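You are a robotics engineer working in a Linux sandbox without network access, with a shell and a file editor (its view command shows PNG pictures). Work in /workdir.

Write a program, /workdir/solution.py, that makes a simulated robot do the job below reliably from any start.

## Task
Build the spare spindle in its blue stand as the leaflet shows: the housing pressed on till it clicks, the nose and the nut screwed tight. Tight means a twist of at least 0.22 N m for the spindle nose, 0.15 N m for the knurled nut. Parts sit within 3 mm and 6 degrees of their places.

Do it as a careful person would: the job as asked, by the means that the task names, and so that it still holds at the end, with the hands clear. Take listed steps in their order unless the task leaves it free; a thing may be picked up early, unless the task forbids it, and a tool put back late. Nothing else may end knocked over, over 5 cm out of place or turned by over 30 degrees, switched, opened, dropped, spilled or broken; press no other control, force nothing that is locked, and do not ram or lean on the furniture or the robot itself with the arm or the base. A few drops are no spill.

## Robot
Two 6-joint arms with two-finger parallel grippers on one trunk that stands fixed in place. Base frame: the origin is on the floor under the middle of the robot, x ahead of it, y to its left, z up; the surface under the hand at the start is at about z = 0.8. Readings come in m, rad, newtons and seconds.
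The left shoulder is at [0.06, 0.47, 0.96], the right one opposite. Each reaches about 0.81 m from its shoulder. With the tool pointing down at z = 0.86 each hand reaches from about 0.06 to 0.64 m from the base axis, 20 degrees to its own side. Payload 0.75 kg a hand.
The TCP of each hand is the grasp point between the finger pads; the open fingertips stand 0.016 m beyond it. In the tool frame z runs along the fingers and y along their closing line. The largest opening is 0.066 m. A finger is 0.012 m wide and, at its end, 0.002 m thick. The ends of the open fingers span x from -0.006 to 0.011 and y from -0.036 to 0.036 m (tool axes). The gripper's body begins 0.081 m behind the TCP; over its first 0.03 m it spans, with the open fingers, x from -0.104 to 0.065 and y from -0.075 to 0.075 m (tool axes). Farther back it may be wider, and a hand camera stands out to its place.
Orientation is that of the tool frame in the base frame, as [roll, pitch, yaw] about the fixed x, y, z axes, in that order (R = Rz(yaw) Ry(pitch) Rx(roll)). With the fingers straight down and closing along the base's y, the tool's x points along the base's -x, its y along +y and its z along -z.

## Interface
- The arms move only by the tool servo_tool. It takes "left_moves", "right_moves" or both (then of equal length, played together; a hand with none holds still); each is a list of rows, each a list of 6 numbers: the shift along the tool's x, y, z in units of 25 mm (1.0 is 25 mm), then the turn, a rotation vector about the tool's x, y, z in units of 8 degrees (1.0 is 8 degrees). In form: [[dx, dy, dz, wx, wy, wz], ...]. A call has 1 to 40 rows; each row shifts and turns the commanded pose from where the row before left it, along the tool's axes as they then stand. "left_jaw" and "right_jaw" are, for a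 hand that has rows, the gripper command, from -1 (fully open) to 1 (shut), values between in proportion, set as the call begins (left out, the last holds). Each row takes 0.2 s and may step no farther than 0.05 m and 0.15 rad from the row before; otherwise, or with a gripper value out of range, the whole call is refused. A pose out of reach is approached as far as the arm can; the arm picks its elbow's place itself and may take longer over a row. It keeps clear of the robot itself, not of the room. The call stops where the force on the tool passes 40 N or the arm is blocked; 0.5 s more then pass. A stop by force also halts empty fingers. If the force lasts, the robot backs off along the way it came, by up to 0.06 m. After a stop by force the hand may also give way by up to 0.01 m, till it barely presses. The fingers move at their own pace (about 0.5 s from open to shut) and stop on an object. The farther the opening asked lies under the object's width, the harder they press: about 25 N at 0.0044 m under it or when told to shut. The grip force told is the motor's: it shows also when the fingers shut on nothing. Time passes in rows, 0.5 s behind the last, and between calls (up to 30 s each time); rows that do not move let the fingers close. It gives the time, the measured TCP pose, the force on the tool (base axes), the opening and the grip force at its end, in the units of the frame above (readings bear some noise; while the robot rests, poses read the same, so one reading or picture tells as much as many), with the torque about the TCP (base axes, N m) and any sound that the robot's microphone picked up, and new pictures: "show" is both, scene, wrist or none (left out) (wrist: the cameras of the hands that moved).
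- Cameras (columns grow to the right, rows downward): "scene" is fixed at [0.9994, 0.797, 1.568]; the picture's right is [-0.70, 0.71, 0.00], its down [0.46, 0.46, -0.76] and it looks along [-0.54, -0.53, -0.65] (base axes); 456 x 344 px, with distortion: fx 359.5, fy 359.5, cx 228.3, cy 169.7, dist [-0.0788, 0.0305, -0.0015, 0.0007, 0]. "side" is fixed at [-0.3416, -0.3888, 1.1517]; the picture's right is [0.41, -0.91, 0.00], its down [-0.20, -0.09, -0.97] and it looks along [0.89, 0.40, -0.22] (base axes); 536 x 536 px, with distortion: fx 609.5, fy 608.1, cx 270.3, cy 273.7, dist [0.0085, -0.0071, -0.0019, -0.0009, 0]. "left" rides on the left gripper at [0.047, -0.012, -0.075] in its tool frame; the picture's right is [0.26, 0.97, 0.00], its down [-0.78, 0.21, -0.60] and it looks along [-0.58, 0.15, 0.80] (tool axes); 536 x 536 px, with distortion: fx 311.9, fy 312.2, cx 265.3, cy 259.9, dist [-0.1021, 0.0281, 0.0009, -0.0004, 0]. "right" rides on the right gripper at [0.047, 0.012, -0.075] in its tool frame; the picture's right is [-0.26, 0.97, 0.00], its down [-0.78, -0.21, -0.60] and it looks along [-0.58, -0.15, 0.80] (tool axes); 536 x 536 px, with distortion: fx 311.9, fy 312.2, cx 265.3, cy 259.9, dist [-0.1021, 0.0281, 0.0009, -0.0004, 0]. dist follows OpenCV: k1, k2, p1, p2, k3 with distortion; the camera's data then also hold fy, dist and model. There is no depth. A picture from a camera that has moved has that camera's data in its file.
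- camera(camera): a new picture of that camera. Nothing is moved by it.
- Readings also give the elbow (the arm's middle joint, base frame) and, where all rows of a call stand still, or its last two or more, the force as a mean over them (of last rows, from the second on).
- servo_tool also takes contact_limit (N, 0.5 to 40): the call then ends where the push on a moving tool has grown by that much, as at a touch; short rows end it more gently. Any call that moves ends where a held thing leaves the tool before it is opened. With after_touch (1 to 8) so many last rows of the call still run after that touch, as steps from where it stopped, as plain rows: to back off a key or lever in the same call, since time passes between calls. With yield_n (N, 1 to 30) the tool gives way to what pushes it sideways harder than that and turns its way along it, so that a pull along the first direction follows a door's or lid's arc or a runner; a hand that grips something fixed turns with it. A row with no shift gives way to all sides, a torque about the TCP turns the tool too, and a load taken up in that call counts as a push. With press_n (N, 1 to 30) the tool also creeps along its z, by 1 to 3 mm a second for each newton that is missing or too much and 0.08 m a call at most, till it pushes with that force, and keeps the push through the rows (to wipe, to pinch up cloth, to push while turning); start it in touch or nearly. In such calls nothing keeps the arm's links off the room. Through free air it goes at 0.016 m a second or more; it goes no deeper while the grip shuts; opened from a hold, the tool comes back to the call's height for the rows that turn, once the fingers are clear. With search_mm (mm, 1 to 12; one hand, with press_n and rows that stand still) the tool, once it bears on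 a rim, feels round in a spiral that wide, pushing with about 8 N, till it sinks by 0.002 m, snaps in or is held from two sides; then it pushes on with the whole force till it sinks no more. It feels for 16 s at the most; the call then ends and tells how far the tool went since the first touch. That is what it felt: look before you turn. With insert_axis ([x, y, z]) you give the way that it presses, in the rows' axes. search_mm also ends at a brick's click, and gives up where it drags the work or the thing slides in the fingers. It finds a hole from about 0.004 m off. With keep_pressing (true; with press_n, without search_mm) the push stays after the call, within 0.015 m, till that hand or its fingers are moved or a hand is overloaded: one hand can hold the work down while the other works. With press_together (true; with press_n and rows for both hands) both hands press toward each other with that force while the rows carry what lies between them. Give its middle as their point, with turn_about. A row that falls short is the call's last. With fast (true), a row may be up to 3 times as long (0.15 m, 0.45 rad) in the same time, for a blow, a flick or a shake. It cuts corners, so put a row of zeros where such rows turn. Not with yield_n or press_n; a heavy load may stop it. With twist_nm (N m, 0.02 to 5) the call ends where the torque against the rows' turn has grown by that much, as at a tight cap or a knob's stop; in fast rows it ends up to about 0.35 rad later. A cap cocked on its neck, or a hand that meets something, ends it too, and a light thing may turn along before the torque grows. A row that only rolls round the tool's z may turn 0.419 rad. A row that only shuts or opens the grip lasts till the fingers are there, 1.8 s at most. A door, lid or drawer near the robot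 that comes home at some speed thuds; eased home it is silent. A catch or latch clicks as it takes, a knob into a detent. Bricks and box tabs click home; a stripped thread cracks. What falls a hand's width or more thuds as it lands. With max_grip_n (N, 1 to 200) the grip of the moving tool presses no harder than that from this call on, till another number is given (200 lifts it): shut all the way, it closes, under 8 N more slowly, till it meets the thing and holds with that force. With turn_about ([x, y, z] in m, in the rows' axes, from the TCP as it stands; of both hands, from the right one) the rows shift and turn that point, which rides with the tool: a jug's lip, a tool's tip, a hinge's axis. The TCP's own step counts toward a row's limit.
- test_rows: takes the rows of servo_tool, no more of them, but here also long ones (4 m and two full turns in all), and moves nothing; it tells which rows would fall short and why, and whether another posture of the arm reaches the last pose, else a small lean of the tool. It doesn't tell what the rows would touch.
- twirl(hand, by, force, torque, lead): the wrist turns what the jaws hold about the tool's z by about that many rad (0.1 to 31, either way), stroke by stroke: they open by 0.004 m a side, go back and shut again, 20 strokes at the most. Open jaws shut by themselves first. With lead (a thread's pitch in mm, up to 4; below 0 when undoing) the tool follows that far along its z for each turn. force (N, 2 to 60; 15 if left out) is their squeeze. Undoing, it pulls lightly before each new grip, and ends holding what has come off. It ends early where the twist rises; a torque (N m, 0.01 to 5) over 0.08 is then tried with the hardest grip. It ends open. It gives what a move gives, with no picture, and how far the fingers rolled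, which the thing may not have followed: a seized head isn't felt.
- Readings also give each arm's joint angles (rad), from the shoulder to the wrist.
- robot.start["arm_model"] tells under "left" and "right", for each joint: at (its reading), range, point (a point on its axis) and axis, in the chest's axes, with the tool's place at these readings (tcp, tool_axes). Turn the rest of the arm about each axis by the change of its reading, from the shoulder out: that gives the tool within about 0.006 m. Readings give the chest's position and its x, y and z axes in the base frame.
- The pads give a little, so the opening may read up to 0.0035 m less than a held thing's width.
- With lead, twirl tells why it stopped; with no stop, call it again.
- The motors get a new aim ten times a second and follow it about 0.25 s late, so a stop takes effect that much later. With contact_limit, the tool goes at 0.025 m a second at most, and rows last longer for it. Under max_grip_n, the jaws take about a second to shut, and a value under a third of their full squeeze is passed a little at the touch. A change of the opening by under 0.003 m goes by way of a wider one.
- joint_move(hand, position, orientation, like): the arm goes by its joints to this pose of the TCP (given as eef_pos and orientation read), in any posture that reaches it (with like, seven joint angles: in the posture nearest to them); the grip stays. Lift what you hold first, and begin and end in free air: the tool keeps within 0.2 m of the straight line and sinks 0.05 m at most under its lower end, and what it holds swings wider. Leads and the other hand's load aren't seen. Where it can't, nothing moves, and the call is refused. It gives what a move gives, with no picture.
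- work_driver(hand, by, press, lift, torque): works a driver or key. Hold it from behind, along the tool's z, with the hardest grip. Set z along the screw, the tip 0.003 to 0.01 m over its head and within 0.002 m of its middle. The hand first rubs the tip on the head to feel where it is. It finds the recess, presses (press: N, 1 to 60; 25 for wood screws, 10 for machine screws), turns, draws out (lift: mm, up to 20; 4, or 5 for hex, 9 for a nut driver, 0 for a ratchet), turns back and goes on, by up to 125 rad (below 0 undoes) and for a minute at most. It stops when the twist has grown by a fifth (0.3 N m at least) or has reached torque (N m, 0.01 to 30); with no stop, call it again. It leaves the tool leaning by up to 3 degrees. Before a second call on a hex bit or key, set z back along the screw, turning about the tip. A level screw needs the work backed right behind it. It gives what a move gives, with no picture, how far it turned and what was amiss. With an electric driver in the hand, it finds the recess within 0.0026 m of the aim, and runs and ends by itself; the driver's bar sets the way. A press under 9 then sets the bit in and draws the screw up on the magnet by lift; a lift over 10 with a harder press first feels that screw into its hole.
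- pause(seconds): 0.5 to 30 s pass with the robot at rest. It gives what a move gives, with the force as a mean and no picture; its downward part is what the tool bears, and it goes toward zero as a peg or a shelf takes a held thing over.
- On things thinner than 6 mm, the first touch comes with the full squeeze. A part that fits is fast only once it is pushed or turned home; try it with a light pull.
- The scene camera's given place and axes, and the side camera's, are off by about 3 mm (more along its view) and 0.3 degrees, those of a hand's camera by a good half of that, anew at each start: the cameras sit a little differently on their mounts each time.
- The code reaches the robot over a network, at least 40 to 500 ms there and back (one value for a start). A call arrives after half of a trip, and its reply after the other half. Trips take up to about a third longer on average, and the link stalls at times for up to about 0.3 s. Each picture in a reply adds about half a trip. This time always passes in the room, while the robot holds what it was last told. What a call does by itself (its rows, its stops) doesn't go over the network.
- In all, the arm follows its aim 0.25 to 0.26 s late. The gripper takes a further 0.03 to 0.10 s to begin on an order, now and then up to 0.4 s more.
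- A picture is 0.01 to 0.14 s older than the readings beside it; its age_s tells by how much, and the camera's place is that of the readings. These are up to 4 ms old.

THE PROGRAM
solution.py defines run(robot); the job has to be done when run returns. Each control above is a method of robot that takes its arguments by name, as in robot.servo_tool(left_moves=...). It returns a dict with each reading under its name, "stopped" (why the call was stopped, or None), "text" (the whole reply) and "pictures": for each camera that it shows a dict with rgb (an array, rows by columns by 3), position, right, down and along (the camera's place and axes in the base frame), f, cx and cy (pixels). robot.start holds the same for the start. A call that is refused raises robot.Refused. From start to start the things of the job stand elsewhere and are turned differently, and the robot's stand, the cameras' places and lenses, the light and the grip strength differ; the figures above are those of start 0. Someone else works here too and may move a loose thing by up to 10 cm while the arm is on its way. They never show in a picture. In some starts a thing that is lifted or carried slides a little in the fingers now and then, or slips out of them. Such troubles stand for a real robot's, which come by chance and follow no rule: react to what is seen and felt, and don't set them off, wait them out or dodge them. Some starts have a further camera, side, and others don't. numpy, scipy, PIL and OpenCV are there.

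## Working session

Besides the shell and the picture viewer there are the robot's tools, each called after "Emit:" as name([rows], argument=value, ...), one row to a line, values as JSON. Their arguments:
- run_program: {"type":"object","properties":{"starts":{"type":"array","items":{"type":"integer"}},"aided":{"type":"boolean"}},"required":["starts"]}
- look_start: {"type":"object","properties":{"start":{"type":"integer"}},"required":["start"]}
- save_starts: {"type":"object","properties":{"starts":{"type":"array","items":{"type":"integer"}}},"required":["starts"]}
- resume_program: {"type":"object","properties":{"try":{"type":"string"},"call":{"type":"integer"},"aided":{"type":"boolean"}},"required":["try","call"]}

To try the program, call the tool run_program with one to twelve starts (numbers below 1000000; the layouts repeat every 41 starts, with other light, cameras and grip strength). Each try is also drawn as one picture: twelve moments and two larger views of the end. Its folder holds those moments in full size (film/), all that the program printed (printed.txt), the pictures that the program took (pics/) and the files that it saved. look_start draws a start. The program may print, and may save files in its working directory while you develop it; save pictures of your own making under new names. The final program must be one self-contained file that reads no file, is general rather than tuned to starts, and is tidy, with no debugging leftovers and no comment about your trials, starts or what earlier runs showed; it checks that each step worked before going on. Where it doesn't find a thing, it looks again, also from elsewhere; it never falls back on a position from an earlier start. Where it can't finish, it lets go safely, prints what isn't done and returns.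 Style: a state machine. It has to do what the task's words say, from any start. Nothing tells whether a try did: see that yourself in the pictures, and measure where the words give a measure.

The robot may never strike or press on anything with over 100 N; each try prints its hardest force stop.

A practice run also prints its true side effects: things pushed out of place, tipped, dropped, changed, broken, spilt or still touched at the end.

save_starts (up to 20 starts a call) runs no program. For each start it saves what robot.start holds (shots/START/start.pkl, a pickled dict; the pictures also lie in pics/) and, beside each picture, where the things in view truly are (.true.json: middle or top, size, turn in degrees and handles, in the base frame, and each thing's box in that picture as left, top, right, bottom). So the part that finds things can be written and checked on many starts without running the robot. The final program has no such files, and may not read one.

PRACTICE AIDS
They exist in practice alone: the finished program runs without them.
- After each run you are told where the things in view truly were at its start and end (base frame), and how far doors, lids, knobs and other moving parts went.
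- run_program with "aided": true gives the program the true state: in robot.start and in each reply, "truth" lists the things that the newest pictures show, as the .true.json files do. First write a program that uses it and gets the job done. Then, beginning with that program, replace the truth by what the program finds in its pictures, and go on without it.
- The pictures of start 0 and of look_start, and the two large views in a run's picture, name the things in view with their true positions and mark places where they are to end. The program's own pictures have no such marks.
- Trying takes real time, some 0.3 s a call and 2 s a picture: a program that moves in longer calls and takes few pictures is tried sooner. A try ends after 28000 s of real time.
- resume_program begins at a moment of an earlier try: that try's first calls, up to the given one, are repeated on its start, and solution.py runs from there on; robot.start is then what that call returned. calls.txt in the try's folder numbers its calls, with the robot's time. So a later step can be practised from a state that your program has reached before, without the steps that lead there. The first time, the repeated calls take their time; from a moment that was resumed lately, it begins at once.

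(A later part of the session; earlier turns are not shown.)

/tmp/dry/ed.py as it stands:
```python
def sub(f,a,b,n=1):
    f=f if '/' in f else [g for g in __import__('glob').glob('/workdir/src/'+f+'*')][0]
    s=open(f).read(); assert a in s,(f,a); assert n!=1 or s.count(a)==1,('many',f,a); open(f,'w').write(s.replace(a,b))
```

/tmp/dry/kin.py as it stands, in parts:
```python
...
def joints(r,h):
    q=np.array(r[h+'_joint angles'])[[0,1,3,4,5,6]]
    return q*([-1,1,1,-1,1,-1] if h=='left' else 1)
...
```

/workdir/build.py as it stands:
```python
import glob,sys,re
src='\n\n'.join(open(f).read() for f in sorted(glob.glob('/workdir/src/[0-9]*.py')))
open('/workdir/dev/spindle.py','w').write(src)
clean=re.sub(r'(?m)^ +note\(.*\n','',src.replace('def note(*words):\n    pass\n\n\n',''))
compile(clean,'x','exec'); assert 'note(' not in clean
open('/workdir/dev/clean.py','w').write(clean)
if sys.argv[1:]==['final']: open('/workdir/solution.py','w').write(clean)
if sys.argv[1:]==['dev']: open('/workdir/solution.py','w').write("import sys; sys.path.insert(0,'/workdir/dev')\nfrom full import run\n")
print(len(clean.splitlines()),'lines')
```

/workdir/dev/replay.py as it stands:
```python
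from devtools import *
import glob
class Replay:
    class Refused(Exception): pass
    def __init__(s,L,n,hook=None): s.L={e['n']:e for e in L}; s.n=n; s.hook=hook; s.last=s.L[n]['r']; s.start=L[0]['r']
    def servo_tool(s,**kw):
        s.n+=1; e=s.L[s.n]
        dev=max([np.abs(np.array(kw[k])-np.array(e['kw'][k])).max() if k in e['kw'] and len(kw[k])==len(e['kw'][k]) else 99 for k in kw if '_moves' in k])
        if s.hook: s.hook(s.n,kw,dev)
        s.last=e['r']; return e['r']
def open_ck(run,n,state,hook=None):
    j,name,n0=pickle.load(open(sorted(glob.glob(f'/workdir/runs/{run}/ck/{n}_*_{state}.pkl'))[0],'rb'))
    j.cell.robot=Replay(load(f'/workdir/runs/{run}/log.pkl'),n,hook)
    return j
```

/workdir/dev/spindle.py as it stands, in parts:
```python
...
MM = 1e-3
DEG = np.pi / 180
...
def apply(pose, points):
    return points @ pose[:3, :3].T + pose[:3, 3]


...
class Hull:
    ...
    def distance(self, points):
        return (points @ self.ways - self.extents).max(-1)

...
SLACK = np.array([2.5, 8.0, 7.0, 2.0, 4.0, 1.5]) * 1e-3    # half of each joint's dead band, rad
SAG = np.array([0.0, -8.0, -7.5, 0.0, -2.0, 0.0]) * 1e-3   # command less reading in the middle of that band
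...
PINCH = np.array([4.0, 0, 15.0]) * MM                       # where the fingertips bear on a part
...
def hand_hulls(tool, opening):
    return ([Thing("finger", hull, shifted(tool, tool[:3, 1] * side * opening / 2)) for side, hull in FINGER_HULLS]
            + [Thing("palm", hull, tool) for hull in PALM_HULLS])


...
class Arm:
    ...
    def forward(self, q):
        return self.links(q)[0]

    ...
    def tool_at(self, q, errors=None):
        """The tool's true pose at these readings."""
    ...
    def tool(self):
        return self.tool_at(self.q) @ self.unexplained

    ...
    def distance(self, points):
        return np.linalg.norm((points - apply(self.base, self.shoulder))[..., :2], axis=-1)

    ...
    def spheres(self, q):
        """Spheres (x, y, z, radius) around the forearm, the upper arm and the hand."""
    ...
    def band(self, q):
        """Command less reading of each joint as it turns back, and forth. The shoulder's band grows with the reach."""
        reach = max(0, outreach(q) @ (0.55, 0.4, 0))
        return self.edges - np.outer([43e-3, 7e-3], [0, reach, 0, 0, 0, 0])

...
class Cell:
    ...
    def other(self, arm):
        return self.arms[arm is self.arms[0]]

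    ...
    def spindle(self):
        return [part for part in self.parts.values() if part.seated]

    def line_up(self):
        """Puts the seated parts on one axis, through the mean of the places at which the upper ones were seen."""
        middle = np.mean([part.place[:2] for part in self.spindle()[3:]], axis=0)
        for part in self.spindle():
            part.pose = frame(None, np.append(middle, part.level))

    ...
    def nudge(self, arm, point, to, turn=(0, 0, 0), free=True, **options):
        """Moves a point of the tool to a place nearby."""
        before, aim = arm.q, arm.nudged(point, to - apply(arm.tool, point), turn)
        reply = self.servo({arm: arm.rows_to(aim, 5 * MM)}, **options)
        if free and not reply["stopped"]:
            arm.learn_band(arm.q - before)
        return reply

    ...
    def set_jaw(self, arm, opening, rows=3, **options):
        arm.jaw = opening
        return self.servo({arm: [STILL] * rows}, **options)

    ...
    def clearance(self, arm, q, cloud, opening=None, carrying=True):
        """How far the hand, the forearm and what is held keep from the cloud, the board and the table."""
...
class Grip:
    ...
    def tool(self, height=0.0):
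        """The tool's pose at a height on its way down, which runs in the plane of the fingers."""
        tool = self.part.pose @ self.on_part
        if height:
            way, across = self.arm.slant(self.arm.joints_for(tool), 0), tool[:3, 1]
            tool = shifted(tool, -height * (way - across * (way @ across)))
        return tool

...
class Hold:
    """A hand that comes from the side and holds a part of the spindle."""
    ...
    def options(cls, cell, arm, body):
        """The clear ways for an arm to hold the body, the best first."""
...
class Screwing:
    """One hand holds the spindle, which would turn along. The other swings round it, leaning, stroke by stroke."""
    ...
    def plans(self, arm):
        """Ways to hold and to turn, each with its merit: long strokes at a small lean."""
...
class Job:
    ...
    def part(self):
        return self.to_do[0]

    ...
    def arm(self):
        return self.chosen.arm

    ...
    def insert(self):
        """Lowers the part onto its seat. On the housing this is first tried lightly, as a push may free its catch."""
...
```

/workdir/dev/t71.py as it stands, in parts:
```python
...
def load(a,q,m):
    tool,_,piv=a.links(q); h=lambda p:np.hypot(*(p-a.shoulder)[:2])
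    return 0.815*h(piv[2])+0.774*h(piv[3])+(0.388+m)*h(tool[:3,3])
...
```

```bash
cd /workdir; for r in runs/05[1-3]_*; do echo "$r $(grep -a ' turn ' $r/notes.txt | grep -a ' 0.01[0-9]* \[' | sed -e 's/.* 0.01[0-9]* \(\[[^]]*\]\).*/\1/' | sed -n '1p;$p' | tr '\n' ' ')"; done; grep -n "cloud(" src/*.py | grep -v "def cloud" | cut -c1-170; grep -n "edges\b" src/*.py | cut -c1-140
```

```text
runs/051_start126 [ -0.7   2.  163.5] [ -1.4   2.1 164.2] 
runs/051_start144 [ -0.3  -2.8 164. ] [  0.1  -2.7 165.6] 
runs/051_start147 [  0.1   1.7 164.2] [  0.7   1.  164.8] 
runs/051_start174 [  2.6  -1.3 161.5] [  1.8  -2.1 163.2] 
runs/052_start124 [  0.7  -2.8 164.3] [  0.9  -2.9 165.3] 
runs/052_start143 [  0.2   4.4 164. ] [ -0.    4.8 163.8] 
runs/052_start157 [ -0.3  -1.2 164.7] [ -0.8  -1.8 164.8] 
runs/052_start177 [ -0.2  -3.9 164.6] [  1.   -3.8 166.7] 
runs/053_start140 [ -1.3   0.8 160.5] [ -1.3   0.8 160.5] 
runs/053_start141 [ -1.1  -0.7 164.8] [ -1.8  -1.  166. ] 
runs/053_start145 [  0.5  -2.2 164.6] [  1.4  -2.8 165.2] 
runs/053_start148 [  0.7  -1.3 163.8] [  0.1  -1.2 164.3] 
runs/053_start153 [ -1.3  -1.4 164.4] [ -1.9  -0.7 165. ] 
runs/053_start154 [  1.8  -1.3 161.8] [  0.5  -2.3 162.3] 
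runs/053_start156 [ -1.5   0.3 164.1] [ -1.6  -0.1 164.8] 
runs/053_start161 [ -0.2  -2.  164.2] [ -0.2  -3.2 165.6] 
src/60_cell.py:115:        goal, cloud = arm.joints_for(tool), self.cloud(arm)
src/60_cell.py:170:                          other.cloud(other.q if other_at is None else other_at, other.opening)])
src/60_cell.py:198:        cloud, ends = self.cloud(arm), np.array([arm.q, goal])
src/68_looking.py:17:    heading, cloud, options = arm.heading(focus) + turn * arm.sign, np.vstack([cell.cloud(arm), *reserved]), []
src/70_skills.py:32:    cloud, opening, options = cell.cloud(arm, [part], cell.other(arm).parked), part.width + 4 * MM, []
src/70_skills.py:69:    room = cdist(spots[:, :2], cell.cloud(arm, [part], cell.other(arm).parked)[:, :2]).min(1) - part.shape.reach
src/70_skills.py:97:    clouds = {arm: cell.cloud(arm, [part], cell.other(arm).parked) + (0, 0, 0, MM) for arm in cell.arms}
src/70_skills.py:165:    away, cloud = -unit(arm.tool[:3, 2] * (1, 1, 0)), cell.cloud(arm)
src/70_skills.py:181:        if not arm.held and (arm.jaw == 0 or cell.clearance(arm, arm.q, cell.cloud(arm)) < 8 * MM):
src/80_threads.py:23:        cloud = cell.cloud(arm, [body], cell.other(arm).parked)
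src/80_threads.py:91:            cloud = cell.cloud(arm, [self.part], hold.joints[0])
src/90_job.py:150:        reserved = [arm.cloud(arm.joints_for(pose, arm.q), part.width + 16 * MM) for pose in path]
src/10_geometry.py:4:The hand cameras fit wire models to the edges in their pictures. That finds the parts, and it also corrects each
src/20_shapes.py:2:# A shape gives its edges as seen from an eye (points, tangents, outward normals), tells which points it hides from
src/20_shapes.py:29:    def edges(self, eye, step):
src/20_shapes.py:86:        """Points along the edges and across the faces."""
src/20_shapes.py:134:    def edges(self, eye, step):
src/20_shapes.py:158:    def edges(self, eye, step):
src/20_shapes.py:159:        return [np.concatenate(pair) for pair in zip(super().edges(eye, step), self.pocket.edges(eye, step))]
src/40_vision.py:55:        """The visible edges of a thing, in its own frame: points and tangents."""
src/40_vision.py:58:        points, tangents, normals = thing.shape.edges(eye, step)
src/40_vision.py:69:        """Pixels of edge points, the edges' normals there, and how far a point's shift moves it along that normal."""
src/40_vision.py:113:    """Moves the cameras and things that are in doubt until the things' edges lie on those in the pictures.
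src/40_vision.py:159:def turn_onto_edges(view, things, pivot, span, step):
src/40_vision.py:160:    """Turns the camera about a pivot, within a span, to where the things' edges match best."""
src/50_arm.py:14:# One finger, in the tool frame less half the opening: its tip and its root, and the edges that its camera sees well.
src/50_arm.py:37:    """The edges of both open fingers, as a shape."""
src/50_arm.py:47:    def edges(self, eye, step):
src/50_arm.py:70:        self.edges = np.array([SAG - SLACK, SAG + SLACK])
src/50_arm.py:235:        """Finds how the camera sits on the hand from the edges of the open fingers."""
src/50_arm.py:250:        return self.edges - np.outer([43e-3, 7e-3], [0, reach, 0, 0, 0, 0])
src/50_arm.py:254:        self.edges = self.edges - self.edges.mean(0) + SAG
src/50_arm.py:265:        width = np.clip(self.edges[1] - self.edges[0] + 0.3 * (high - low), 1.2 * SLACK, 3.5 * SLACK)
src/50_arm.py:266:        edges = np.where(abs(low) > abs(high), self.edges[0] + low + np.outer([0, 1], width),
src/50_arm.py:267:                         self.edges[1] + high - np.outer([1, 0], width))
src/50_arm.py:268:        if np.abs(edges.mean(0) - SAG).max() < 0.05:
src/50_arm.py:269:            self.edges = edges
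src/60_cell.py:3:AGREED = 0.33        # share of the known edges that a picture has to show for its camera's pose to count
src/60_cell.py:159:                turn_onto_edges(view, self.fixtures + list(things), arm.tool[:3, 3], span, span / 8)
src/66_spotting.py:11:        self.view, self.edges = view, view.edge_maps(1.2)
src/66_spotting.py:45:        """How well colours and edges match the part at each shift from a pose, and how much of it is in sight."""
src/66_spotting.py:59:        edges = view.edge_score(self.edges, pixels + moves, normals).sum(1) / (len(rim) + 10)
src/66_spotting.py:60:        return overlap + 2 * edges, (seen / (painted.sum() + 2)) ** 2 / np.sum((middle - view.eye) ** 2)
src/66_spotting.py:175:def shift_onto_edges(views, thing, doubt, hiders, dice):
src/66_spotting.py:176:    """Moves a thing, within that doubt, to where its edges fall best on those in the pictures."""
src/68_looking.py:6:SEEN = 0.44     # share of a thing's edges that a picture has to show
src/68_looking.py:7:CLEAR = 0.85    # to be seen clearly, that share as against the share of all known edges
src/68_looking.py:106:            shift_onto_edges(views.values(), part, slide, [cell.hiders(arm) for arm in views], cell.dice)
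```

```bash
cd /workdir; cp -r src ckpt/src_053; cd dev; cat ed.py; python - <<'EOF'
from ed import sub
sub('50','''        self.edges = np.array([SAG - SLACK, SAG + SLACK])
''','''        self.slack = SLACK
''')
sub('50','''        return self.edges - np.outer([43e-3, 7e-3], [0, reach, 0, 0, 0, 0])
''','''        return SAG + np.outer([-1, 1], self.slack) - np.outer([43e-3, 7e-3], [0, reach, 0, 0, 0, 0])
''')
sub('50','''        """At the start and after a stop the command lies in the middle of the dead bands."""
        self.edges = self.edges - self.edges.mean(0) + SAG
''','''        """At the start and after a stop the command lies about in the middle of the dead bands."""
''')
sub('50','''        """A joint that has just moved freely stands at an edge of its dead band, which shows where that edge lies."""
        low, high = self.lag() - self.band(self.q)
''','''        """A joint that has just moved freely stands at an edge of its dead band.

        That shows how wide the band is, and where the command truly lies, which no reading tells.
        """
        lag = self.lag()
        low, high = lag - self.band(self.q)
''')
sub('50','''        width = np.clip(self.edges[1] - self.edges[0] + 0.3 * (high - low), 1.2 * SLACK, 3.5 * SLACK)
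        edges = np.where(abs(low) > abs(high), self.edges[0] + low + np.outer([0, 1], width),
                         self.edges[1] + high - np.outer([1, 0], width))
        if np.abs(edges.mean(0) - SAG).max() < 0.05:
            self.edges = edges
''','''        wider = np.clip(self.slack + 0.15 * (high - low), 0.6 * SLACK, 1.75 * SLACK) - self.slack
        error = np.where(abs(low) > abs(high), low + wider, high - wider)
        self.slack, self.aim = self.slack + wider, self.forward(self.q + lag - np.clip(error, -0.05, 0.05))
''')
sub('80','''            if not plans or max(map(merit, plans)) < 50:
                plans += self.plans(arm)
''','''            if not plans or max(map(merit, plans)) < 50:
                plans += self.plans(arm, room)
''')
sub('80','''        for arm in sorted(cell.arms, key=lambda arm: arm.distance(self.point)):
''','''        for room, arm in itertools.product((4 * MM, 2 * MM), sorted(cell.arms, key=lambda a: a.distance(self.point))):
''')
sub('80','''    def plans(self, arm):
        """Ways to hold and to turn, each with its merit: long strokes at a small lean."""
        cell = self.cell
        for hold in Hold.options(cell, cell.other(arm), cell.parts[self.thread.body])[:4]:
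            cloud = cell.cloud(arm, [self.part], hold.joints[0])
            for lean in (17, 24, 31, 38, 46):
                first, last = self.span(arm, lean * DEG, cloud)
                if first - last > 25 * DEG:
                    yield min((first - last) / DEG, 135) - 1.5 * (lean - 17), arm, hold, lean * DEG, first, last

    def span(self, arm, lean, cloud):
''','''    def plans(self, arm, room):
        """Ways to hold and to turn with that much room, each with its merit: long strokes, a small lean, much room."""
        cell = self.cell
        for hold in Hold.options(cell, cell.other(arm), cell.parts[self.thread.body])[:4]:
            holder = hold.arm.cloud(hold.joints[0], hold.width, 0.5 * MM)
            cloud = np.vstack([cell.cloud(arm, [self.part], hold.arm.parked), holder])
            for lean in (17, 24, 31, 38, 46):
                first, last = self.span(arm, lean * DEG, cloud, room)
                worth = min((first - last) / DEG, 135) - 1.5 * (lean - 17) + 15 * (room / MM - 4)
                if first - last > 25 * DEG:
                    yield worth, arm, hold, lean * DEG, first, last

    def span(self, arm, lean, cloud, room):
''')
sub('80','''self.cell.clearance(arm, q, cloud, self.opening) > 4 * MM)''','''self.cell.clearance(arm, q, cloud, self.opening) > room)''')
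sub('50','''    def cloud(self, q, opening):
        """Points (x, y, z, radius) of the forearm and the hand."""''','''    def cloud(self, q, opening, radius=4 * MM):
        """Points (x, y, z, radius) of the forearm and the hand."""''')
sub('50','''np.full(len(points), 4 * MM)''','''np.full(len(points), radius)''')
sub('80','''        cell.set_jaw(arm, 0, 2, max_grip_n=self.thread.squeeze)
''','''        if np.linalg.norm(apply(arm.tool, PINCH) - self.point) > 4 * MM:
            cell.nudge(arm, PINCH, self.point)
        cell.set_jaw(arm, 0, 2, max_grip_n=self.thread.squeeze)
''')
sub('90','State.SCREW: 4,','State.SCREW: 5,')
EOF
cd ..; python build.py dev; cd dev; cat > t87.py <<'EOF'
from replay import *
spindle.note=lambda *a:0
for r in sorted(glob.glob('/workdir/runs/05[1-3]_*')):
    for f in sorted(glob.glob(r+'/ck/*_SCREW.pkl'),key=lambda f:float(f.split('_')[-2]))[:3]:
        j,name,n0=pickle.load(open(f,'rb')); j.cell.line_up(); t=time.time()
        old=[l.split()[2:6] for l in open(r+'/notes.txt') if l.startswith(f'[{n0}] screwing')]
        try: s=Screwing(j.cell,j.part); new=f'{s.arm.side} {s.lean/DEG:.0f} {s.first/DEG:.0f} {s.last/DEG:.0f} {s.hold.tool[:3,2]}'
        except Trouble as e: new=e
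        print(r[-12:],n0,j.part.name[-4:],*[f'{o[0]} {float(o[1]):.0f} {float(o[2]):.0f} {float(o[3]):.0f}' for o in old],'->',new,f'{time.time()-t:.0f}s',flush=True)
EOF
python t87.py
```

```text
def sub(f,a,b,n=1):
    f=f if '/' in f else [g for g in __import__('glob').glob('/workdir/src/'+f+'*')][0]
    s=open(f).read(); assert a in s,(f,a); assert n!=1 or s.count(a)==1,('many',f,a); open(f,'w').write(s.replace(a,b))
2368 lines
051_start126 400 nose left 38 3 -87 -> left 46 10 -95 [0.24 0.97 0.  ] 3s
051_start126 633  nut left 38 -5 -42 -> left 46 3 -87 [-0.02  1.    0.  ] 3s
051_start144 393 nose right 17 123 -19 -> right 17 123 -19 [ 0.38 -0.93  0.  ] 3s
051_start144 576  nut right 24 108 -27 -> right 24 108 -27 [ 0.37 -0.91  0.17] 3s
051_start147 292 nose left 31 3 -102 -> left 31 11 -102 [0.21 0.98 0.  ] 3s
051_start147 541  nut left 24 -19 -64 -> left 46 18 -102 [-0.05  1.    0.  ] 2s
051_start174 372 nose right 17 129 24 -> right 17 129 1 [ 0.09 -0.98 -0.17] 5s
051_start174 587  nut right 24 113 8 -> right 24 113 8 [ 0.35 -0.94  0.  ] 2s
052_start124 290 nose right 17 121 23 -> right 17 121 16 [ 0.34 -0.92 -0.17] 3s
052_start124 517  nut right 24 113 -7 -> right 31 121 -14 [ 0.34 -0.92  0.17] 3s
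052_start143 318 nose left 17 26 -109 -> left 17 26 -109 [0.15 0.99 0.  ] 5s
052_start143 518  nut left 24 18 -94 -> left 31 26 -102 [-0.11  0.98  0.17] 4s
052_start157 290 nose right 17 129 24 -> right 17 129 16 [ 0.34 -0.92 -0.17] 5s
052_start157 579  nut right 24 114 -6 -> right 31 121 -14 [ 0.34 -0.92  0.17] 4s
052_start177 306 nose right 17 129 32 -> right 17 129 9 [ 0.27 -0.95 -0.17] 3s
052_start177 541  nut right 17 129 -51 -> right 17 129 -51 [ 0.27 -0.95  0.17] 2s
053_start140 329 nose left 38 3 -87 -> left 46 11 -94 [0.23 0.97 0.  ] 2s
053_start140 615  nut left 46 3 -87 -> left 46 3 -87 [-0.03  1.    0.  ] 3s
053_start140 649  nut -> left 46 3 -87 [-0.03  1.    0.  ] 4s
053_start141 315 nose right 17 128 -22 -> right 17 128 -22 [ 0.35 -0.93  0.  ] 5s
053_start141 503  nut right 24 113 -22 -> right 24 113 -22 [ 0.35 -0.92  0.17] 4s
053_start145 315 nose right 17 122 24 -> right 17 122 17 [ 0.33 -0.93 -0.17] 3s
053_start145 548  nut right 24 114 -6 -> right 31 122 -13 [ 0.33 -0.93  0.17] 3s
053_start148 316 nose left 31 8 -104 -> left 31 8 -104 [0.19 0.98 0.  ] 3s
053_start148 548  nut right 46 64 12 -> left 46 16 -104 [-0.07  1.    0.  ] 2s
053_start153 320 nose right 24 128 8 -> right 17 121 1 [ 0.09 -0.98 -0.17] 5s
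053_start153 542  nut right 24 114 -6 -> right 31 121 -14 [ 0.34 -0.92  0.17] 3s
053_start154 345 nose right 24 96 -16 -> right 24 96 -16 [ 0.43 -0.9   0.  ] 3s
053_start154 588  nut right 31 96 -1 -> right 31 96 -1 [ 0.18 -0.98  0.  ] 2s
053_start156 336 nose left 17 27 -108 -> left 17 27 -108 [0.13 0.99 0.  ] 4s
053_start156 581  nut left 17 -3 -78 -> left 31 20 -108 [-0.13  0.99  0.  ] 3s
053_start161 352 nose right 17 137 17 -> right 17 137 9 [ 0.26 -0.95 -0.17] 3s
053_start161 582  nut right 17 137 -43 -> right 17 137 2 [ 0.26 -0.96  0.  ] 2s
```

```bash
cd /workdir/dev; python - <<'EOF'
from ed import sub
sub('50','''    def cloud(self, q, opening, radius=4 * MM):
        """Points (x, y, z, radius) of the forearm and the hand."""
        points = np.vstack([apply(hull.pose, hull.shape.wires) for hull in hand_hulls(self.tool_at(q), opening)])
        return np.vstack([self.spheres(q)[:6], np.column_stack([points, np.full(len(points), radius)])])
''','''    def cloud(self, q, opening, at_fingers=4 * MM):
        """Points (x, y, z, radius) of the forearm and the hand."""
        rows = [self.spheres(q)[:6]]
        for hull in hand_hulls(self.tool_at(q), opening):
            radius = at_fingers if hull.name == "finger" else 4 * MM
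            rows.append(np.insert(apply(hull.pose, hull.shape.wires), 3, radius, axis=1))
        return np.vstack(rows)
''')
sub('80','- 1.5 * (lean - 17)','- 2.2 * (lean - 17)')
EOF
cd ..; python build.py dev; cd dev; python t87.py
```

```text
2371 lines
051_start126 400 nose left 38 3 -87 -> left 31 -5 -80 [0.24 0.97 0.  ] 8s
051_start126 633  nut left 38 -5 -42 -> left 38 -5 -80 [-0.02  1.    0.  ] 3s
051_start144 393 nose right 17 123 -19 -> right 17 123 -19 [ 0.38 -0.93  0.  ] 3s
051_start144 576  nut right 24 108 -27 -> right 17 101 -19 [ 0.37 -0.91  0.17] 3s
051_start147 292 nose left 31 3 -102 -> left 24 3 -87 [0.21 0.98 0.  ] 4s
051_start147 541  nut left 24 -19 -64 -> left 31 3 -87 [-0.05  1.    0.  ] 2s
051_start174 372 nose right 17 129 24 -> right 17 129 24 [ 0.09 -0.98 -0.17] 5s
051_start174 587  nut right 24 113 8 -> right 17 98 8 [ 0.35 -0.94  0.  ] 3s
052_start124 290 nose right 17 121 23 -> right 17 121 23 [ 0.91 -0.42  0.  ] 4s
052_start124 517  nut right 24 113 -7 -> right 24 113 -7 [ 0.34 -0.92  0.17] 3s
052_start143 318 nose left 17 26 -109 -> left 17 26 -109 [0.15 0.99 0.  ] 5s
052_start143 518  nut left 24 18 -94 -> left 24 18 -94 [-0.11  0.99  0.  ] 4s
052_start157 290 nose right 17 129 24 -> right 17 129 24 [ 0.91 -0.42  0.  ] 4s
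052_start157 579  nut right 24 114 -6 -> right 24 114 -6 [ 0.34 -0.92  0.17] 3s
052_start177 306 nose right 17 129 32 -> right 17 129 32 [ 0.27 -0.95 -0.17] 2s
052_start177 541  nut right 17 129 -51 -> right 17 129 -51 [ 0.27 -0.95  0.17] 3s
053_start140 329 nose left 38 3 -87 -> left 31 -4 -79 [0.23 0.97 0.  ] 6s
053_start140 615  nut left 46 3 -87 -> left 38 -4 -79 [-0.03  1.    0.  ] 5s
053_start140 649  nut -> left 38 -4 -79 [-0.03  1.    0.  ] 4s
053_start141 315 nose right 17 128 -22 -> right 17 128 -22 [ 0.35 -0.93  0.  ] 4s
053_start141 503  nut right 24 113 -22 -> right 17 106 -14 [ 0.35 -0.92  0.17] 3s
053_start145 315 nose right 17 122 24 -> right 17 122 24 [ 0.9  -0.43  0.  ] 3s
053_start145 548  nut right 24 114 -6 -> right 24 114 -6 [ 0.33 -0.93  0.17] 3s
053_start148 316 nose left 31 8 -104 -> left 31 8 -104 [0.19 0.98 0.  ] 3s
053_start148 548  nut right 46 64 12 -> left 31 1 -89 [-0.07  1.    0.  ] 2s
053_start153 320 nose right 24 128 8 -> right 24 128 8 [ 0.09 -0.98 -0.17] 3s
053_start153 542  nut right 24 114 -6 -> right 24 114 -6 [ 0.34 -0.92  0.17] 2s
053_start154 345 nose right 24 96 -16 -> right 24 96 -16 [ 0.43 -0.9   0.  ] 2s
053_start154 588  nut right 31 96 -1 -> right 31 96 -1 [ 0.18 -0.98  0.  ] 1s
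053_start156 336 nose left 17 27 -108 -> left 17 27 -108 [0.13 0.99 0.  ] 3s
053_start156 581  nut left 17 -3 -78 -> left 24 12 -100 [-0.13  0.99  0.  ] 2s
053_start161 352 nose right 17 137 17 -> right 17 137 17 [ 0.87 -0.49  0.  ] 2s
053_start161 582  nut right 17 137 -43 -> right 17 137 -43 [ 0.26 -0.95  0.17] 3s
```

```bash
cd /workdir; cat solution.py; ls dev/cfg.txt 2>&1; grep -n "\.edges" dev/full.py
```

```text
import sys; sys.path.insert(0,'/workdir/dev')
from full import run
ls: cannot access 'dev/cfg.txt': No such file or directory
```

Emit:
run_program(starts=[181,167,215,201,173,175,191,166])

```text
start 181: the program ran to its end; ended at 2059 s after 776 calls; force stops 0; side effects: none; picture: runs/054_start181/film.png
truly, at the start (base frame, m): rear cover middle [0.43, 0.207, 0.823], turned 162.0 degrees; small bearing middle [0.554, 0.152, 0.816], turned -47.0 degrees; rotor middle [0.625, 0.265, 0.89], turned -90.0 degrees; cooling fan middle [0.51, 0.242, 0.815], turned -74.0 degrees; large bearing middle [0.511, -0.188, 0.816], turned 75.0 degrees; dust ring middle [0.415, -0.114, 0.812], turned 24.0 degrees; brass collet middle [0.49, -0.255, 0.809], turned -31.0 degrees; long trimming burr middle [0.635, -0.18, 0.835], turned -90.0 degrees; motor housing middle [0.401, -0.033, 0.843], turned 86.0 degrees; spindle nose middle [0.61, -0.085, 0.828], turned -90.0 degrees; knurled nut middle [0.398, 0.097, 0.811], turned -150.0 degrees; spindle build stand middle [0.545, 0.04, 0.826], turned -90.0 degrees; spindle kit board middle [0.55, 0.04, 0.82], turned -90.0 degrees; spindle leaflet middle [0.537, 0.555, 0.933], turned -94.0 degrees
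truly, at the end (base frame, m): rear cover middle [0.545, 0.039, 0.848], turned 169.0 degrees; small bearing middle [0.545, 0.039, 0.861], turned -78.0 degrees; rotor middle [0.545, 0.039, 0.917], turned 45.0 degrees; cooling fan middle [0.545, 0.039, 0.932], turned 9.0 degrees; large bearing middle [0.545, 0.039, 0.943], turned -60.0 degrees; dust ring middle [0.545, 0.039, 0.96], turned -90.0 degrees; brass collet middle [0.545, 0.039, 0.994], turned -164.0 degrees; long trimming burr middle [0.545, 0.039, 1.01], turned -169.0 degrees; motor housing middle [0.545, 0.039, 0.892], turned 141.0 degrees; spindle nose middle [0.545, 0.039, 0.937], turned -155.0 degrees; knurled nut middle [0.545, 0.039, 0.995], turned 136.0 degrees
truly, parts that move: toggle clamp lever turns from 0 (shut) to 62 (open) degrees: -0 at the start, -0 to -0 on the way, -0 at the end; toggle clamp arm turns from -1 (shut) to 100 (open) degrees: 0 at the start, 0 to 0 on the way, 0 at the end
The spindle nose took a twist of 0.29 N m.
The knurled nut took a twist of 0.22 N m.
left: 0 sim 2059 real 2559 calls 776

start 167: the program ran to its end; ended at 1394 s after 664 calls; force stops 0; side effects: none; picture: runs/054_start167/film.png
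truly, at the start (base frame, m): rear cover middle [0.431, 0.057, 0.823], turned 17.0 degrees; small bearing middle [0.396, -0.098, 0.806], turned -24.0 degrees; rotor middle [0.625, 0.265, 0.89], turned -90.0 degrees; cooling fan middle [0.463, 0.189, 0.815], turned -93.0 degrees; large bearing middle [0.398, 0.127, 0.806], turned 169.0 degrees; dust ring middle [0.476, -0.187, 0.814], turned 135.0 degrees; brass collet middle [0.45, -0.084, 0.819], turned -160.0 degrees; long trimming burr middle [0.635, -0.18, 0.835], turned -90.0 degrees; motor housing middle [0.43, 0.296, 0.847], turned -85.0 degrees; spindle nose middle [0.564, -0.085, 0.828], turned -70.0 degrees; knurled nut middle [0.524, -0.267, 0.811], turned 142.0 degrees; spindle build stand middle [0.545, 0.04, 0.826], turned -90.0 degrees; spindle kit board middle [0.55, 0.04, 0.82], turned -90.0 degrees; toggle clamp lever middle [0.779, -0.047, 0.917], turned to -0.0 degrees (shut 0.0, open 62.0)
truly, at the end (base frame, m): rear cover middle [0.544, 0.041, 0.848], turned 1.0 degrees; small bearing middle [0.544, 0.041, 0.861], turned -126.0 degrees; rotor middle [0.545, 0.041, 0.917], turned 5.0 degrees; cooling fan middle [0.544, 0.041, 0.932], turned -7.0 degrees; large bearing middle [0.545, 0.041, 0.943], turned -88.0 degrees; dust ring middle [0.544, 0.041, 0.96], turned -128.0 degrees; brass collet middle [0.544, 0.041, 0.994], turned 5.0 degrees; long trimming burr middle [0.544, 0.041, 1.01], turned 144.0 degrees; motor housing middle [0.544, 0.041, 0.892], turned 134.0 degrees; spindle nose middle [0.544, 0.041, 0.937], turned -9.0 degrees; knurled nut middle [0.545, 0.041, 0.995], turned -26.0 degrees
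truly, parts that move: toggle clamp lever turns from 0 (shut) to 62 (open) degrees: -0 at the start, -0 to -0 on the way, -0 at the end; toggle clamp arm turns from -1 (shut) to 100 (open) degrees: 0 at the start, 0 to 0 on the way, 0 at the end
The spindle nose took a twist of 0.29 N m.
The knurled nut took a twist of 0.22 N m.
left: 0 sim 1394 real 1834 calls 664

start 215: the program ran to its end; ended at 1509 s after 615 calls; force stops 0; side effects: none; picture: runs/054_start215/film.png
truly, at the start (base frame, m): rear cover middle [0.286, 0.184, 0.823], turned 167.0 degrees; small bearing middle [0.323, -0.098, 0.816], turned 61.0 degrees; rotor middle [0.475, 0.215, 0.89], turned -90.0 degrees; cooling fan middle [0.292, 0.28, 0.812], turned -78.0 degrees; large bearing middle [0.392, -0.176, 0.816], turned -75.0 degrees; dust ring middle [0.288, -0.245, 0.814], turned -23.0 degrees; brass collet middle [0.314, -0.353, 0.806], turned -19.0 degrees; long trimming burr middle [0.485, -0.23, 0.835], turned -90.0 degrees; motor housing middle [0.397, 0.151, 0.847], turned 101.0 degrees; spindle nose middle [0.403, -0.317, 0.823], turned 141.0 degrees; knurled nut middle [0.28, -0.05, 0.821], turned 30.0 degrees; spindle build stand middle [0.395, -0.01, 0.826], turned -90.0 degrees; spindle kit board middle [0.4, -0.01, 0.82], turned -90.0 degrees; toggle clamp lever middle [0.629, -0.097, 0.917], turned to -0.0 degrees (shut 0.0, open 62.0); black router burr middle [0.69, 0.181, 0.85], turned 0.0 degrees; collet nut middle [0.69, 0.208, 0.85], turned 0.0 degrees
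truly, at the end (base frame, m): rear cover middle [0.395, -0.01, 0.848], turned 151.0 degrees; small bearing middle [0.395, -0.01, 0.861], turned 34.0 degrees; rotor middle [0.395, -0.01, 0.917], turned 62.0 degrees; cooling fan middle [0.395, -0.01, 0.932], turned 28.0 degrees; large bearing middle [0.395, -0.01, 0.943], turned 26.0 degrees; dust ring middle [0.395, -0.01, 0.96], turned 81.0 degrees; long trimming burr middle [0.394, -0.01, 1.01], turned -175.0 degrees; motor housing middle [0.395, -0.01, 0.892], turned 70.0 degrees; spindle nose middle [0.395, -0.01, 0.937], turned -71.0 degrees; knurled nut middle [0.395, -0.01, 0.995], turned -95.0 degrees; spindle leaflet middle [0.406, 0.533, 0.933], turned -91.0 degrees; spindle build stand middle [0.395, -0.01, 0.826], turned -90.0 degrees; spindle kit board middle [0.4, -0.01, 0.82], turned -90.0 degrees
truly, parts that move: toggle clamp lever turns from 0 (shut) to 62 (open) degrees: -0 at the start, -0 to -0 on the way, -0 at the end; toggle clamp arm turns from -1 (shut) to 100 (open) degrees: 0 at the start, 0 to 0 on the way, 0 at the end
GRIP: the rear cover is not where it was
SCREW: the left arm has no clear way
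The spindle nose took a twist of 0.29 N m.
The knurled nut took a twist of 0.15 N m.
left: 0 sim 1509 real 2025 calls 615

start 201: the program ran to its end; ended at 1334 s after 584 calls; force stops 0; side effects: none; picture: runs/054_start201/film.png
truly, at the start (base frame, m): rear cover middle [0.391, 0.083, 0.823], turned 19.0 degrees; small bearing middle [0.356, 0.199, 0.806], turned 156.0 degrees; rotor middle [0.575, 0.265, 0.89], turned -90.0 degrees; cooling fan middle [0.436, 0.175, 0.815], turned 24.0 degrees; large bearing middle [0.374, -0.156, 0.816], turned 12.0 degrees; dust ring middle [0.382, -0.213, 0.814], turned -174.0 degrees; brass collet middle [0.484, -0.168, 0.819], turned -177.0 degrees; long trimming burr middle [0.585, -0.18, 0.835], turned -90.0 degrees; motor housing middle [0.531, 0.148, 0.847], turned -114.0 degrees; spindle nose middle [0.486, -0.086, 0.828], turned -103.0 degrees; knurled nut middle [0.449, -0.175, 0.821], turned -163.0 degrees; spindle build stand middle [0.495, 0.04, 0.826], turned -90.0 degrees; spindle kit board middle [0.5, 0.04, 0.82], turned -90.0 degrees; spindle leaflet middle [0.477, 0.559, 0.933], turned -83.0 degrees; toggle clamp lever middle [0.729, -0.047, 0.917], turned to -0.0 degrees (shut 0.0, open 62.0)
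truly, at the end (base frame, m): rear cover middle [0.495, 0.041, 0.848], turned 7.0 degrees; small bearing middle [0.495, 0.04, 0.861], turned -83.0 degrees; rotor middle [0.495, 0.04, 0.917], turned 151.0 degrees; cooling fan middle [0.494, 0.04, 0.932], turned 85.0 degrees; large bearing middle [0.495, 0.04, 0.943], turned 27.0 degrees; dust ring middle [0.495, 0.041, 0.96], turned -26.0 degrees; brass collet middle [0.495, 0.04, 0.994], turned 177.0 degrees; long trimming burr middle [0.495, 0.04, 1.01], turned -57.0 degrees; motor housing middle [0.495, 0.041, 0.892], turned -137.0 degrees; spindle nose middle [0.495, 0.041, 0.937], turned -115.0 degrees; knurled nut middle [0.495, 0.04, 0.995], turned -115.0 degrees
truly, parts that move: toggle clamp lever turns from 0 (shut) to 62 (open) degrees: -0 at the start, -0 to -0 on the way, -0 at the end; toggle clamp arm turns from -1 (shut) to 100 (open) degrees: 0 at the start, 0 to 0 on the way, 0 at the end
The spindle nose took a twist of 0.29 N m.
The knurled nut took a twist of 0.24 N m.
left: 0 sim 1334 real 1736 calls 584

start 173: the program ran to its end; ended at 1395 s after 587 calls; force stops 0; side effects: none; picture: runs/054_start173/film.png
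truly, at the start (base frame, m): rear cover middle [0.331, 0.042, 0.823], turned 24.0 degrees; small bearing middle [0.407, 0.041, 0.816], turned 126.0 degrees; rotor middle [0.525, 0.165, 0.89], turned -90.0 degrees; cooling fan middle [0.439, 0.188, 0.815], turned -34.0 degrees; large bearing middle [0.489, -0.244, 0.816], turned 109.0 degrees; dust ring middle [0.488, -0.323, 0.814], turned -175.0 degrees; brass collet middle [0.289, -0.226, 0.809], turned -29.0 degrees; long trimming burr middle [0.535, -0.28, 0.835], turned -90.0 degrees; motor housing middle [0.324, 0.161, 0.847], turned 10.0 degrees; spindle nose middle [0.323, -0.071, 0.828], turned -4.0 degrees; knurled nut middle [0.497, -0.184, 0.821], turned -129.0 degrees; spindle build stand middle [0.445, -0.06, 0.826], turned -90.0 degrees; spindle kit board middle [0.45, -0.06, 0.82], turned -90.0 degrees; spindle leaflet middle [0.414, 0.458, 0.933], turned -86.0 degrees; toggle clamp lever middle [0.679, -0.147, 0.917], turned to -0.0 degrees (shut 0.0, open 62.0); black router burr middle [0.74, 0.131, 0.85], turned 0.0 degrees
truly, at the end (base frame, m): rear cover middle [0.445, -0.06, 0.848], turned 15.0 degrees; small bearing middle [0.445, -0.06, 0.861], turned 109.0 degrees; rotor middle [0.445, -0.06, 0.917], turned 117.0 degrees; cooling fan middle [0.445, -0.06, 0.932], turned 115.0 degrees; large bearing middle [0.445, -0.06, 0.943], turned -161.0 degrees; dust ring middle [0.445, -0.06, 0.96], turned -53.0 degrees; brass collet middle [0.445, -0.06, 0.994], turned 129.0 degrees; long trimming burr middle [0.445, -0.06, 1.01], turned -136.0 degrees; motor housing middle [0.445, -0.06, 0.892], turned 146.0 degrees; spindle nose middle [0.445, -0.06, 0.937], turned -10.0 degrees; knurled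 nut middle [0.445, -0.06, 0.995], turned 57.0 degrees; spindle leaflet middle [0.414, 0.458, 0.933], turned -86.0 degrees; spindle build stand middle [0.445, -0.06, 0.826], turned -90.0 degrees; spindle kit board middle [0.45, -0.06, 0.82], turned -90.0 degrees
truly, parts that move: toggle clamp lever turns from 0 (shut) to 62 (open) degrees: -0 at the start, -0 to -0 on the way, -0 at the end; toggle clamp arm turns from -1 (shut) to 100 (open) degrees: 0 at the start, 0 to 0 on the way, 0 at the end
The spindle nose took a twist of 0.29 N m.
The knurled nut took a twist of 0.22 N m.
left: 0 sim 1394 real 1813 calls 587

start 175: the program ran to its end; ended at 1521 s after 696 calls; force stops 0; side effects: none; picture: runs/054_start175/film.png
truly, at the start (base frame, m): rear cover middle [0.306, 0.18, 0.823], turned -76.0 degrees; small bearing middle [0.427, 0.211, 0.816], turned 95.0 degrees; rotor middle [0.475, 0.165, 0.89], turned -90.0 degrees; cooling fan middle [0.295, -0.073, 0.815], turned 51.0 degrees; large bearing middle [0.251, 0.058, 0.806], turned -7.0 degrees; dust ring middle [0.248, -0.337, 0.804], turned 133.0 degrees; brass collet middle [0.363, -0.226, 0.819], turned -41.0 degrees; long trimming burr middle [0.485, -0.28, 0.835], turned -90.0 degrees; motor housing middle [0.291, -0.187, 0.847], turned -72.0 degrees; spindle nose middle [0.332, -0.285, 0.828], turned 171.0 degrees; knurled nut middle [0.468, -0.365, 0.811], turned 77.0 degrees; spindle build stand middle [0.395, -0.06, 0.826], turned -90.0 degrees; spindle kit board middle [0.4, -0.06, 0.82], turned -90.0 degrees; spindle leaflet middle [0.39, 0.47, 0.933], turned -91.0 degrees; black router burr middle [0.69, 0.131, 0.85], turned 0.0 degrees; collet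 nut middle [0.69, 0.158, 0.85], turned 0.0 degrees
truly, at the end (base frame, m): rear cover middle [0.395, -0.06, 0.848], turned 157.0 degrees; rotor middle [0.395, -0.059, 0.917], turned 22.0 degrees; cooling fan middle [0.395, -0.059, 0.932], turned -93.0 degrees; large bearing middle [0.395, -0.06, 0.943], turned 134.0 degrees; dust ring middle [0.395, -0.059, 0.96], turned -178.0 degrees; brass collet middle [0.395, -0.06, 0.994], turned -175.0 degrees; long trimming burr middle [0.395, -0.06, 1.01], turned 129.0 degrees; motor housing middle [0.395, -0.06, 0.892], turned -92.0 degrees; spindle nose middle [0.395, -0.06, 0.937], turned 177.0 degrees; knurled nut middle [0.395, -0.059, 0.995], turned 40.0 degrees; spindle leaflet middle [0.39, 0.47, 0.933], turned -91.0 degrees; spindle build stand middle [0.395, -0.06, 0.826], turned -90.0 degrees; spindle kit board middle [0.4, -0.06, 0.82], turned -90.0 degrees
truly, parts that move: toggle clamp lever turns from 0 (shut) to 62 (open) degrees: -0 at the start, -0 to -0 on the way, -0 at the end; toggle clamp arm turns from -1 (shut) to 100 (open) degrees: 0 at the start, 0 to 0 on the way, 0 at the end
The spindle nose took a twist of 0.29 N m.
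The knurled nut took a twist of 0.19 N m.
left: 0 sim 1521 real 2068 calls 696

start 191: the program ran to its end; ended at 1307 s after 582 calls; force stops 0; side effects: none; picture: runs/054_start191/film.png
truly, at the start (base frame, m): rear cover middle [0.297, -0.003, 0.823], turned 124.0 degrees; small bearing middle [0.246, 0.062, 0.806], turned 89.0 degrees; rotor middle [0.475, 0.115, 0.89], turned -90.0 degrees; cooling fan middle [0.285, 0.128, 0.815], turned 22.0 degrees; large bearing middle [0.393, -0.201, 0.816], turned 87.0 degrees; dust ring middle [0.36, -0.401, 0.81], turned -166.0 degrees; brass collet middle [0.398, -0.415, 0.809], turned 30.0 degrees; long trimming burr middle [0.485, -0.33, 0.835], turned -90.0 degrees; motor housing middle [0.274, -0.093, 0.847], turned 25.0 degrees; spindle nose middle [0.289, -0.416, 0.823], turned 120.0 degrees; knurled nut middle [0.45, -0.2, 0.821], turned 123.0 degrees; spindle build stand middle [0.395, -0.11, 0.826], turned -90.0 degrees; spindle kit board middle [0.4, -0.11, 0.82], turned -90.0 degrees; toggle clamp lever middle [0.629, -0.197, 0.917], turned to -0.0 degrees (shut 0.0, open 62.0); spindle leaflet middle [0.385, 0.406, 0.933], turned -96.0 degrees
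truly, at the end (base frame, m): rear cover middle [0.395, -0.109, 0.848], turned 173.0 degrees; small bearing middle [0.395, -0.109, 0.861], turned -156.0 degrees; rotor middle [0.395, -0.109, 0.917], turned 38.0 degrees; cooling fan middle [0.395, -0.109, 0.932], turned -149.0 degrees; large bearing middle [0.395, -0.109, 0.943], turned -52.0 degrees; dust ring middle [0.395, -0.109, 0.96], turned -34.0 degrees; brass collet middle [0.395, -0.109, 0.994], turned -42.0 degrees; long trimming burr middle [0.394, -0.109, 1.01], turned 151.0 degrees; motor housing middle [0.395, -0.109, 0.892], turned 8.0 degrees; spindle nose middle [0.395, -0.109, 0.937], turned -70.0 degrees; knurled nut middle [0.395, -0.109, 0.995], turned -45.0 degrees; spindle leaflet middle [0.385, 0.406, 0.933], turned -96.0 degrees; spindle build stand middle [0.395, -0.11, 0.826], turned -90.0 degrees; spindle kit board middle [0.4, -0.11, 0.82], turned -90.0 degrees
truly, parts that move: toggle clamp lever turns from 0 (shut) to 62 (open) degrees: -0 at the start, -0 to -0 on the way, -0 at the end; toggle clamp arm turns from -1 (shut) to 100 (open) degrees: 0 at the start, 0 to 0 on the way, 0 at the end
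The spindle nose took a twist of 0.29 N m.
The knurled nut took a twist of 0.20 N m.
left: 0 sim 1307 real 1772 calls 582

start 166: the program ran to its end; ended at 1238 s after 564 calls; force stops 0; side effects: none; picture: runs/054_start166/film.png
truly, at the start (base frame, m): rear cover middle [0.471, 0.099, 0.823], turned -173.0 degrees; small bearing middle [0.365, -0.114, 0.816], turned -143.0 degrees; rotor middle [0.475, 0.215, 0.89], turned -90.0 degrees; cooling fan middle [0.255, 0.163, 0.811], turned -43.0 degrees; large bearing middle [0.361, -0.18, 0.816], turned 0.0 degrees; dust ring middle [0.278, 0.006, 0.814], turned -143.0 degrees; brass collet middle [0.421, -0.272, 0.819], turned -170.0 degrees; long trimming burr middle [0.485, -0.23, 0.835], turned -90.0 degrees; motor housing middle [0.399, 0.155, 0.847], turned 87.0 degrees; spindle nose middle [0.316, -0.258, 0.828], turned -116.0 degrees; knurled nut middle [0.248, -0.092, 0.812], turned 92.0 degrees; spindle build stand middle [0.395, -0.01, 0.826], turned -90.0 degrees; spindle kit board middle [0.4, -0.01, 0.82], turned -90.0 degrees; toggle clamp lever middle [0.629, -0.097, 0.917], turned to -0.0 degrees (shut 0.0, open 62.0); black router burr middle [0.69, 0.181, 0.85], turned 0.0 degrees; collet nut middle [0.69, 0.208, 0.85], turned 0.0 degrees
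truly, at the end (base frame, m): rear cover middle [0.395, -0.01, 0.848], turned 81.0 degrees; small bearing middle [0.394, -0.01, 0.861], turned -134.0 degrees; rotor middle [0.394, -0.01, 0.917], turned -30.0 degrees; large bearing middle [0.394, -0.01, 0.943], turned -121.0 degrees; dust ring middle [0.394, -0.01, 0.96], turned -169.0 degrees; brass collet middle [0.394, -0.01, 0.994], turned 120.0 degrees; long trimming burr middle [0.394, -0.01, 1.01], turned 107.0 degrees; motor housing middle [0.395, -0.01, 0.892], turned 35.0 degrees; spindle nose middle [0.395, -0.01, 0.937], turned 22.0 degrees; knurled nut middle [0.394, -0.01, 0.995], turned 19.0 degrees; spindle leaflet middle [0.38, 0.538, 0.933], turned -83.0 degrees; spindle build stand middle [0.395, -0.01, 0.826], turned -90.0 degrees; spindle kit board middle [0.4, -0.01, 0.82], turned -90.0 degrees
truly, parts that move: toggle clamp lever turns from 0 (shut) to 62 (open) degrees: -0 at the start, -0 to -0 on the way, -0 at the end; toggle clamp arm turns from -1 (shut) to 100 (open) degrees: 0 at the start, 0 to 0 on the way, 0 at the end
The spindle nose took a twist of 0.29 N m.
The knurled nut took a twist of 0.22 N m.
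left: 0 sim 1238 real 1655 calls 564
```

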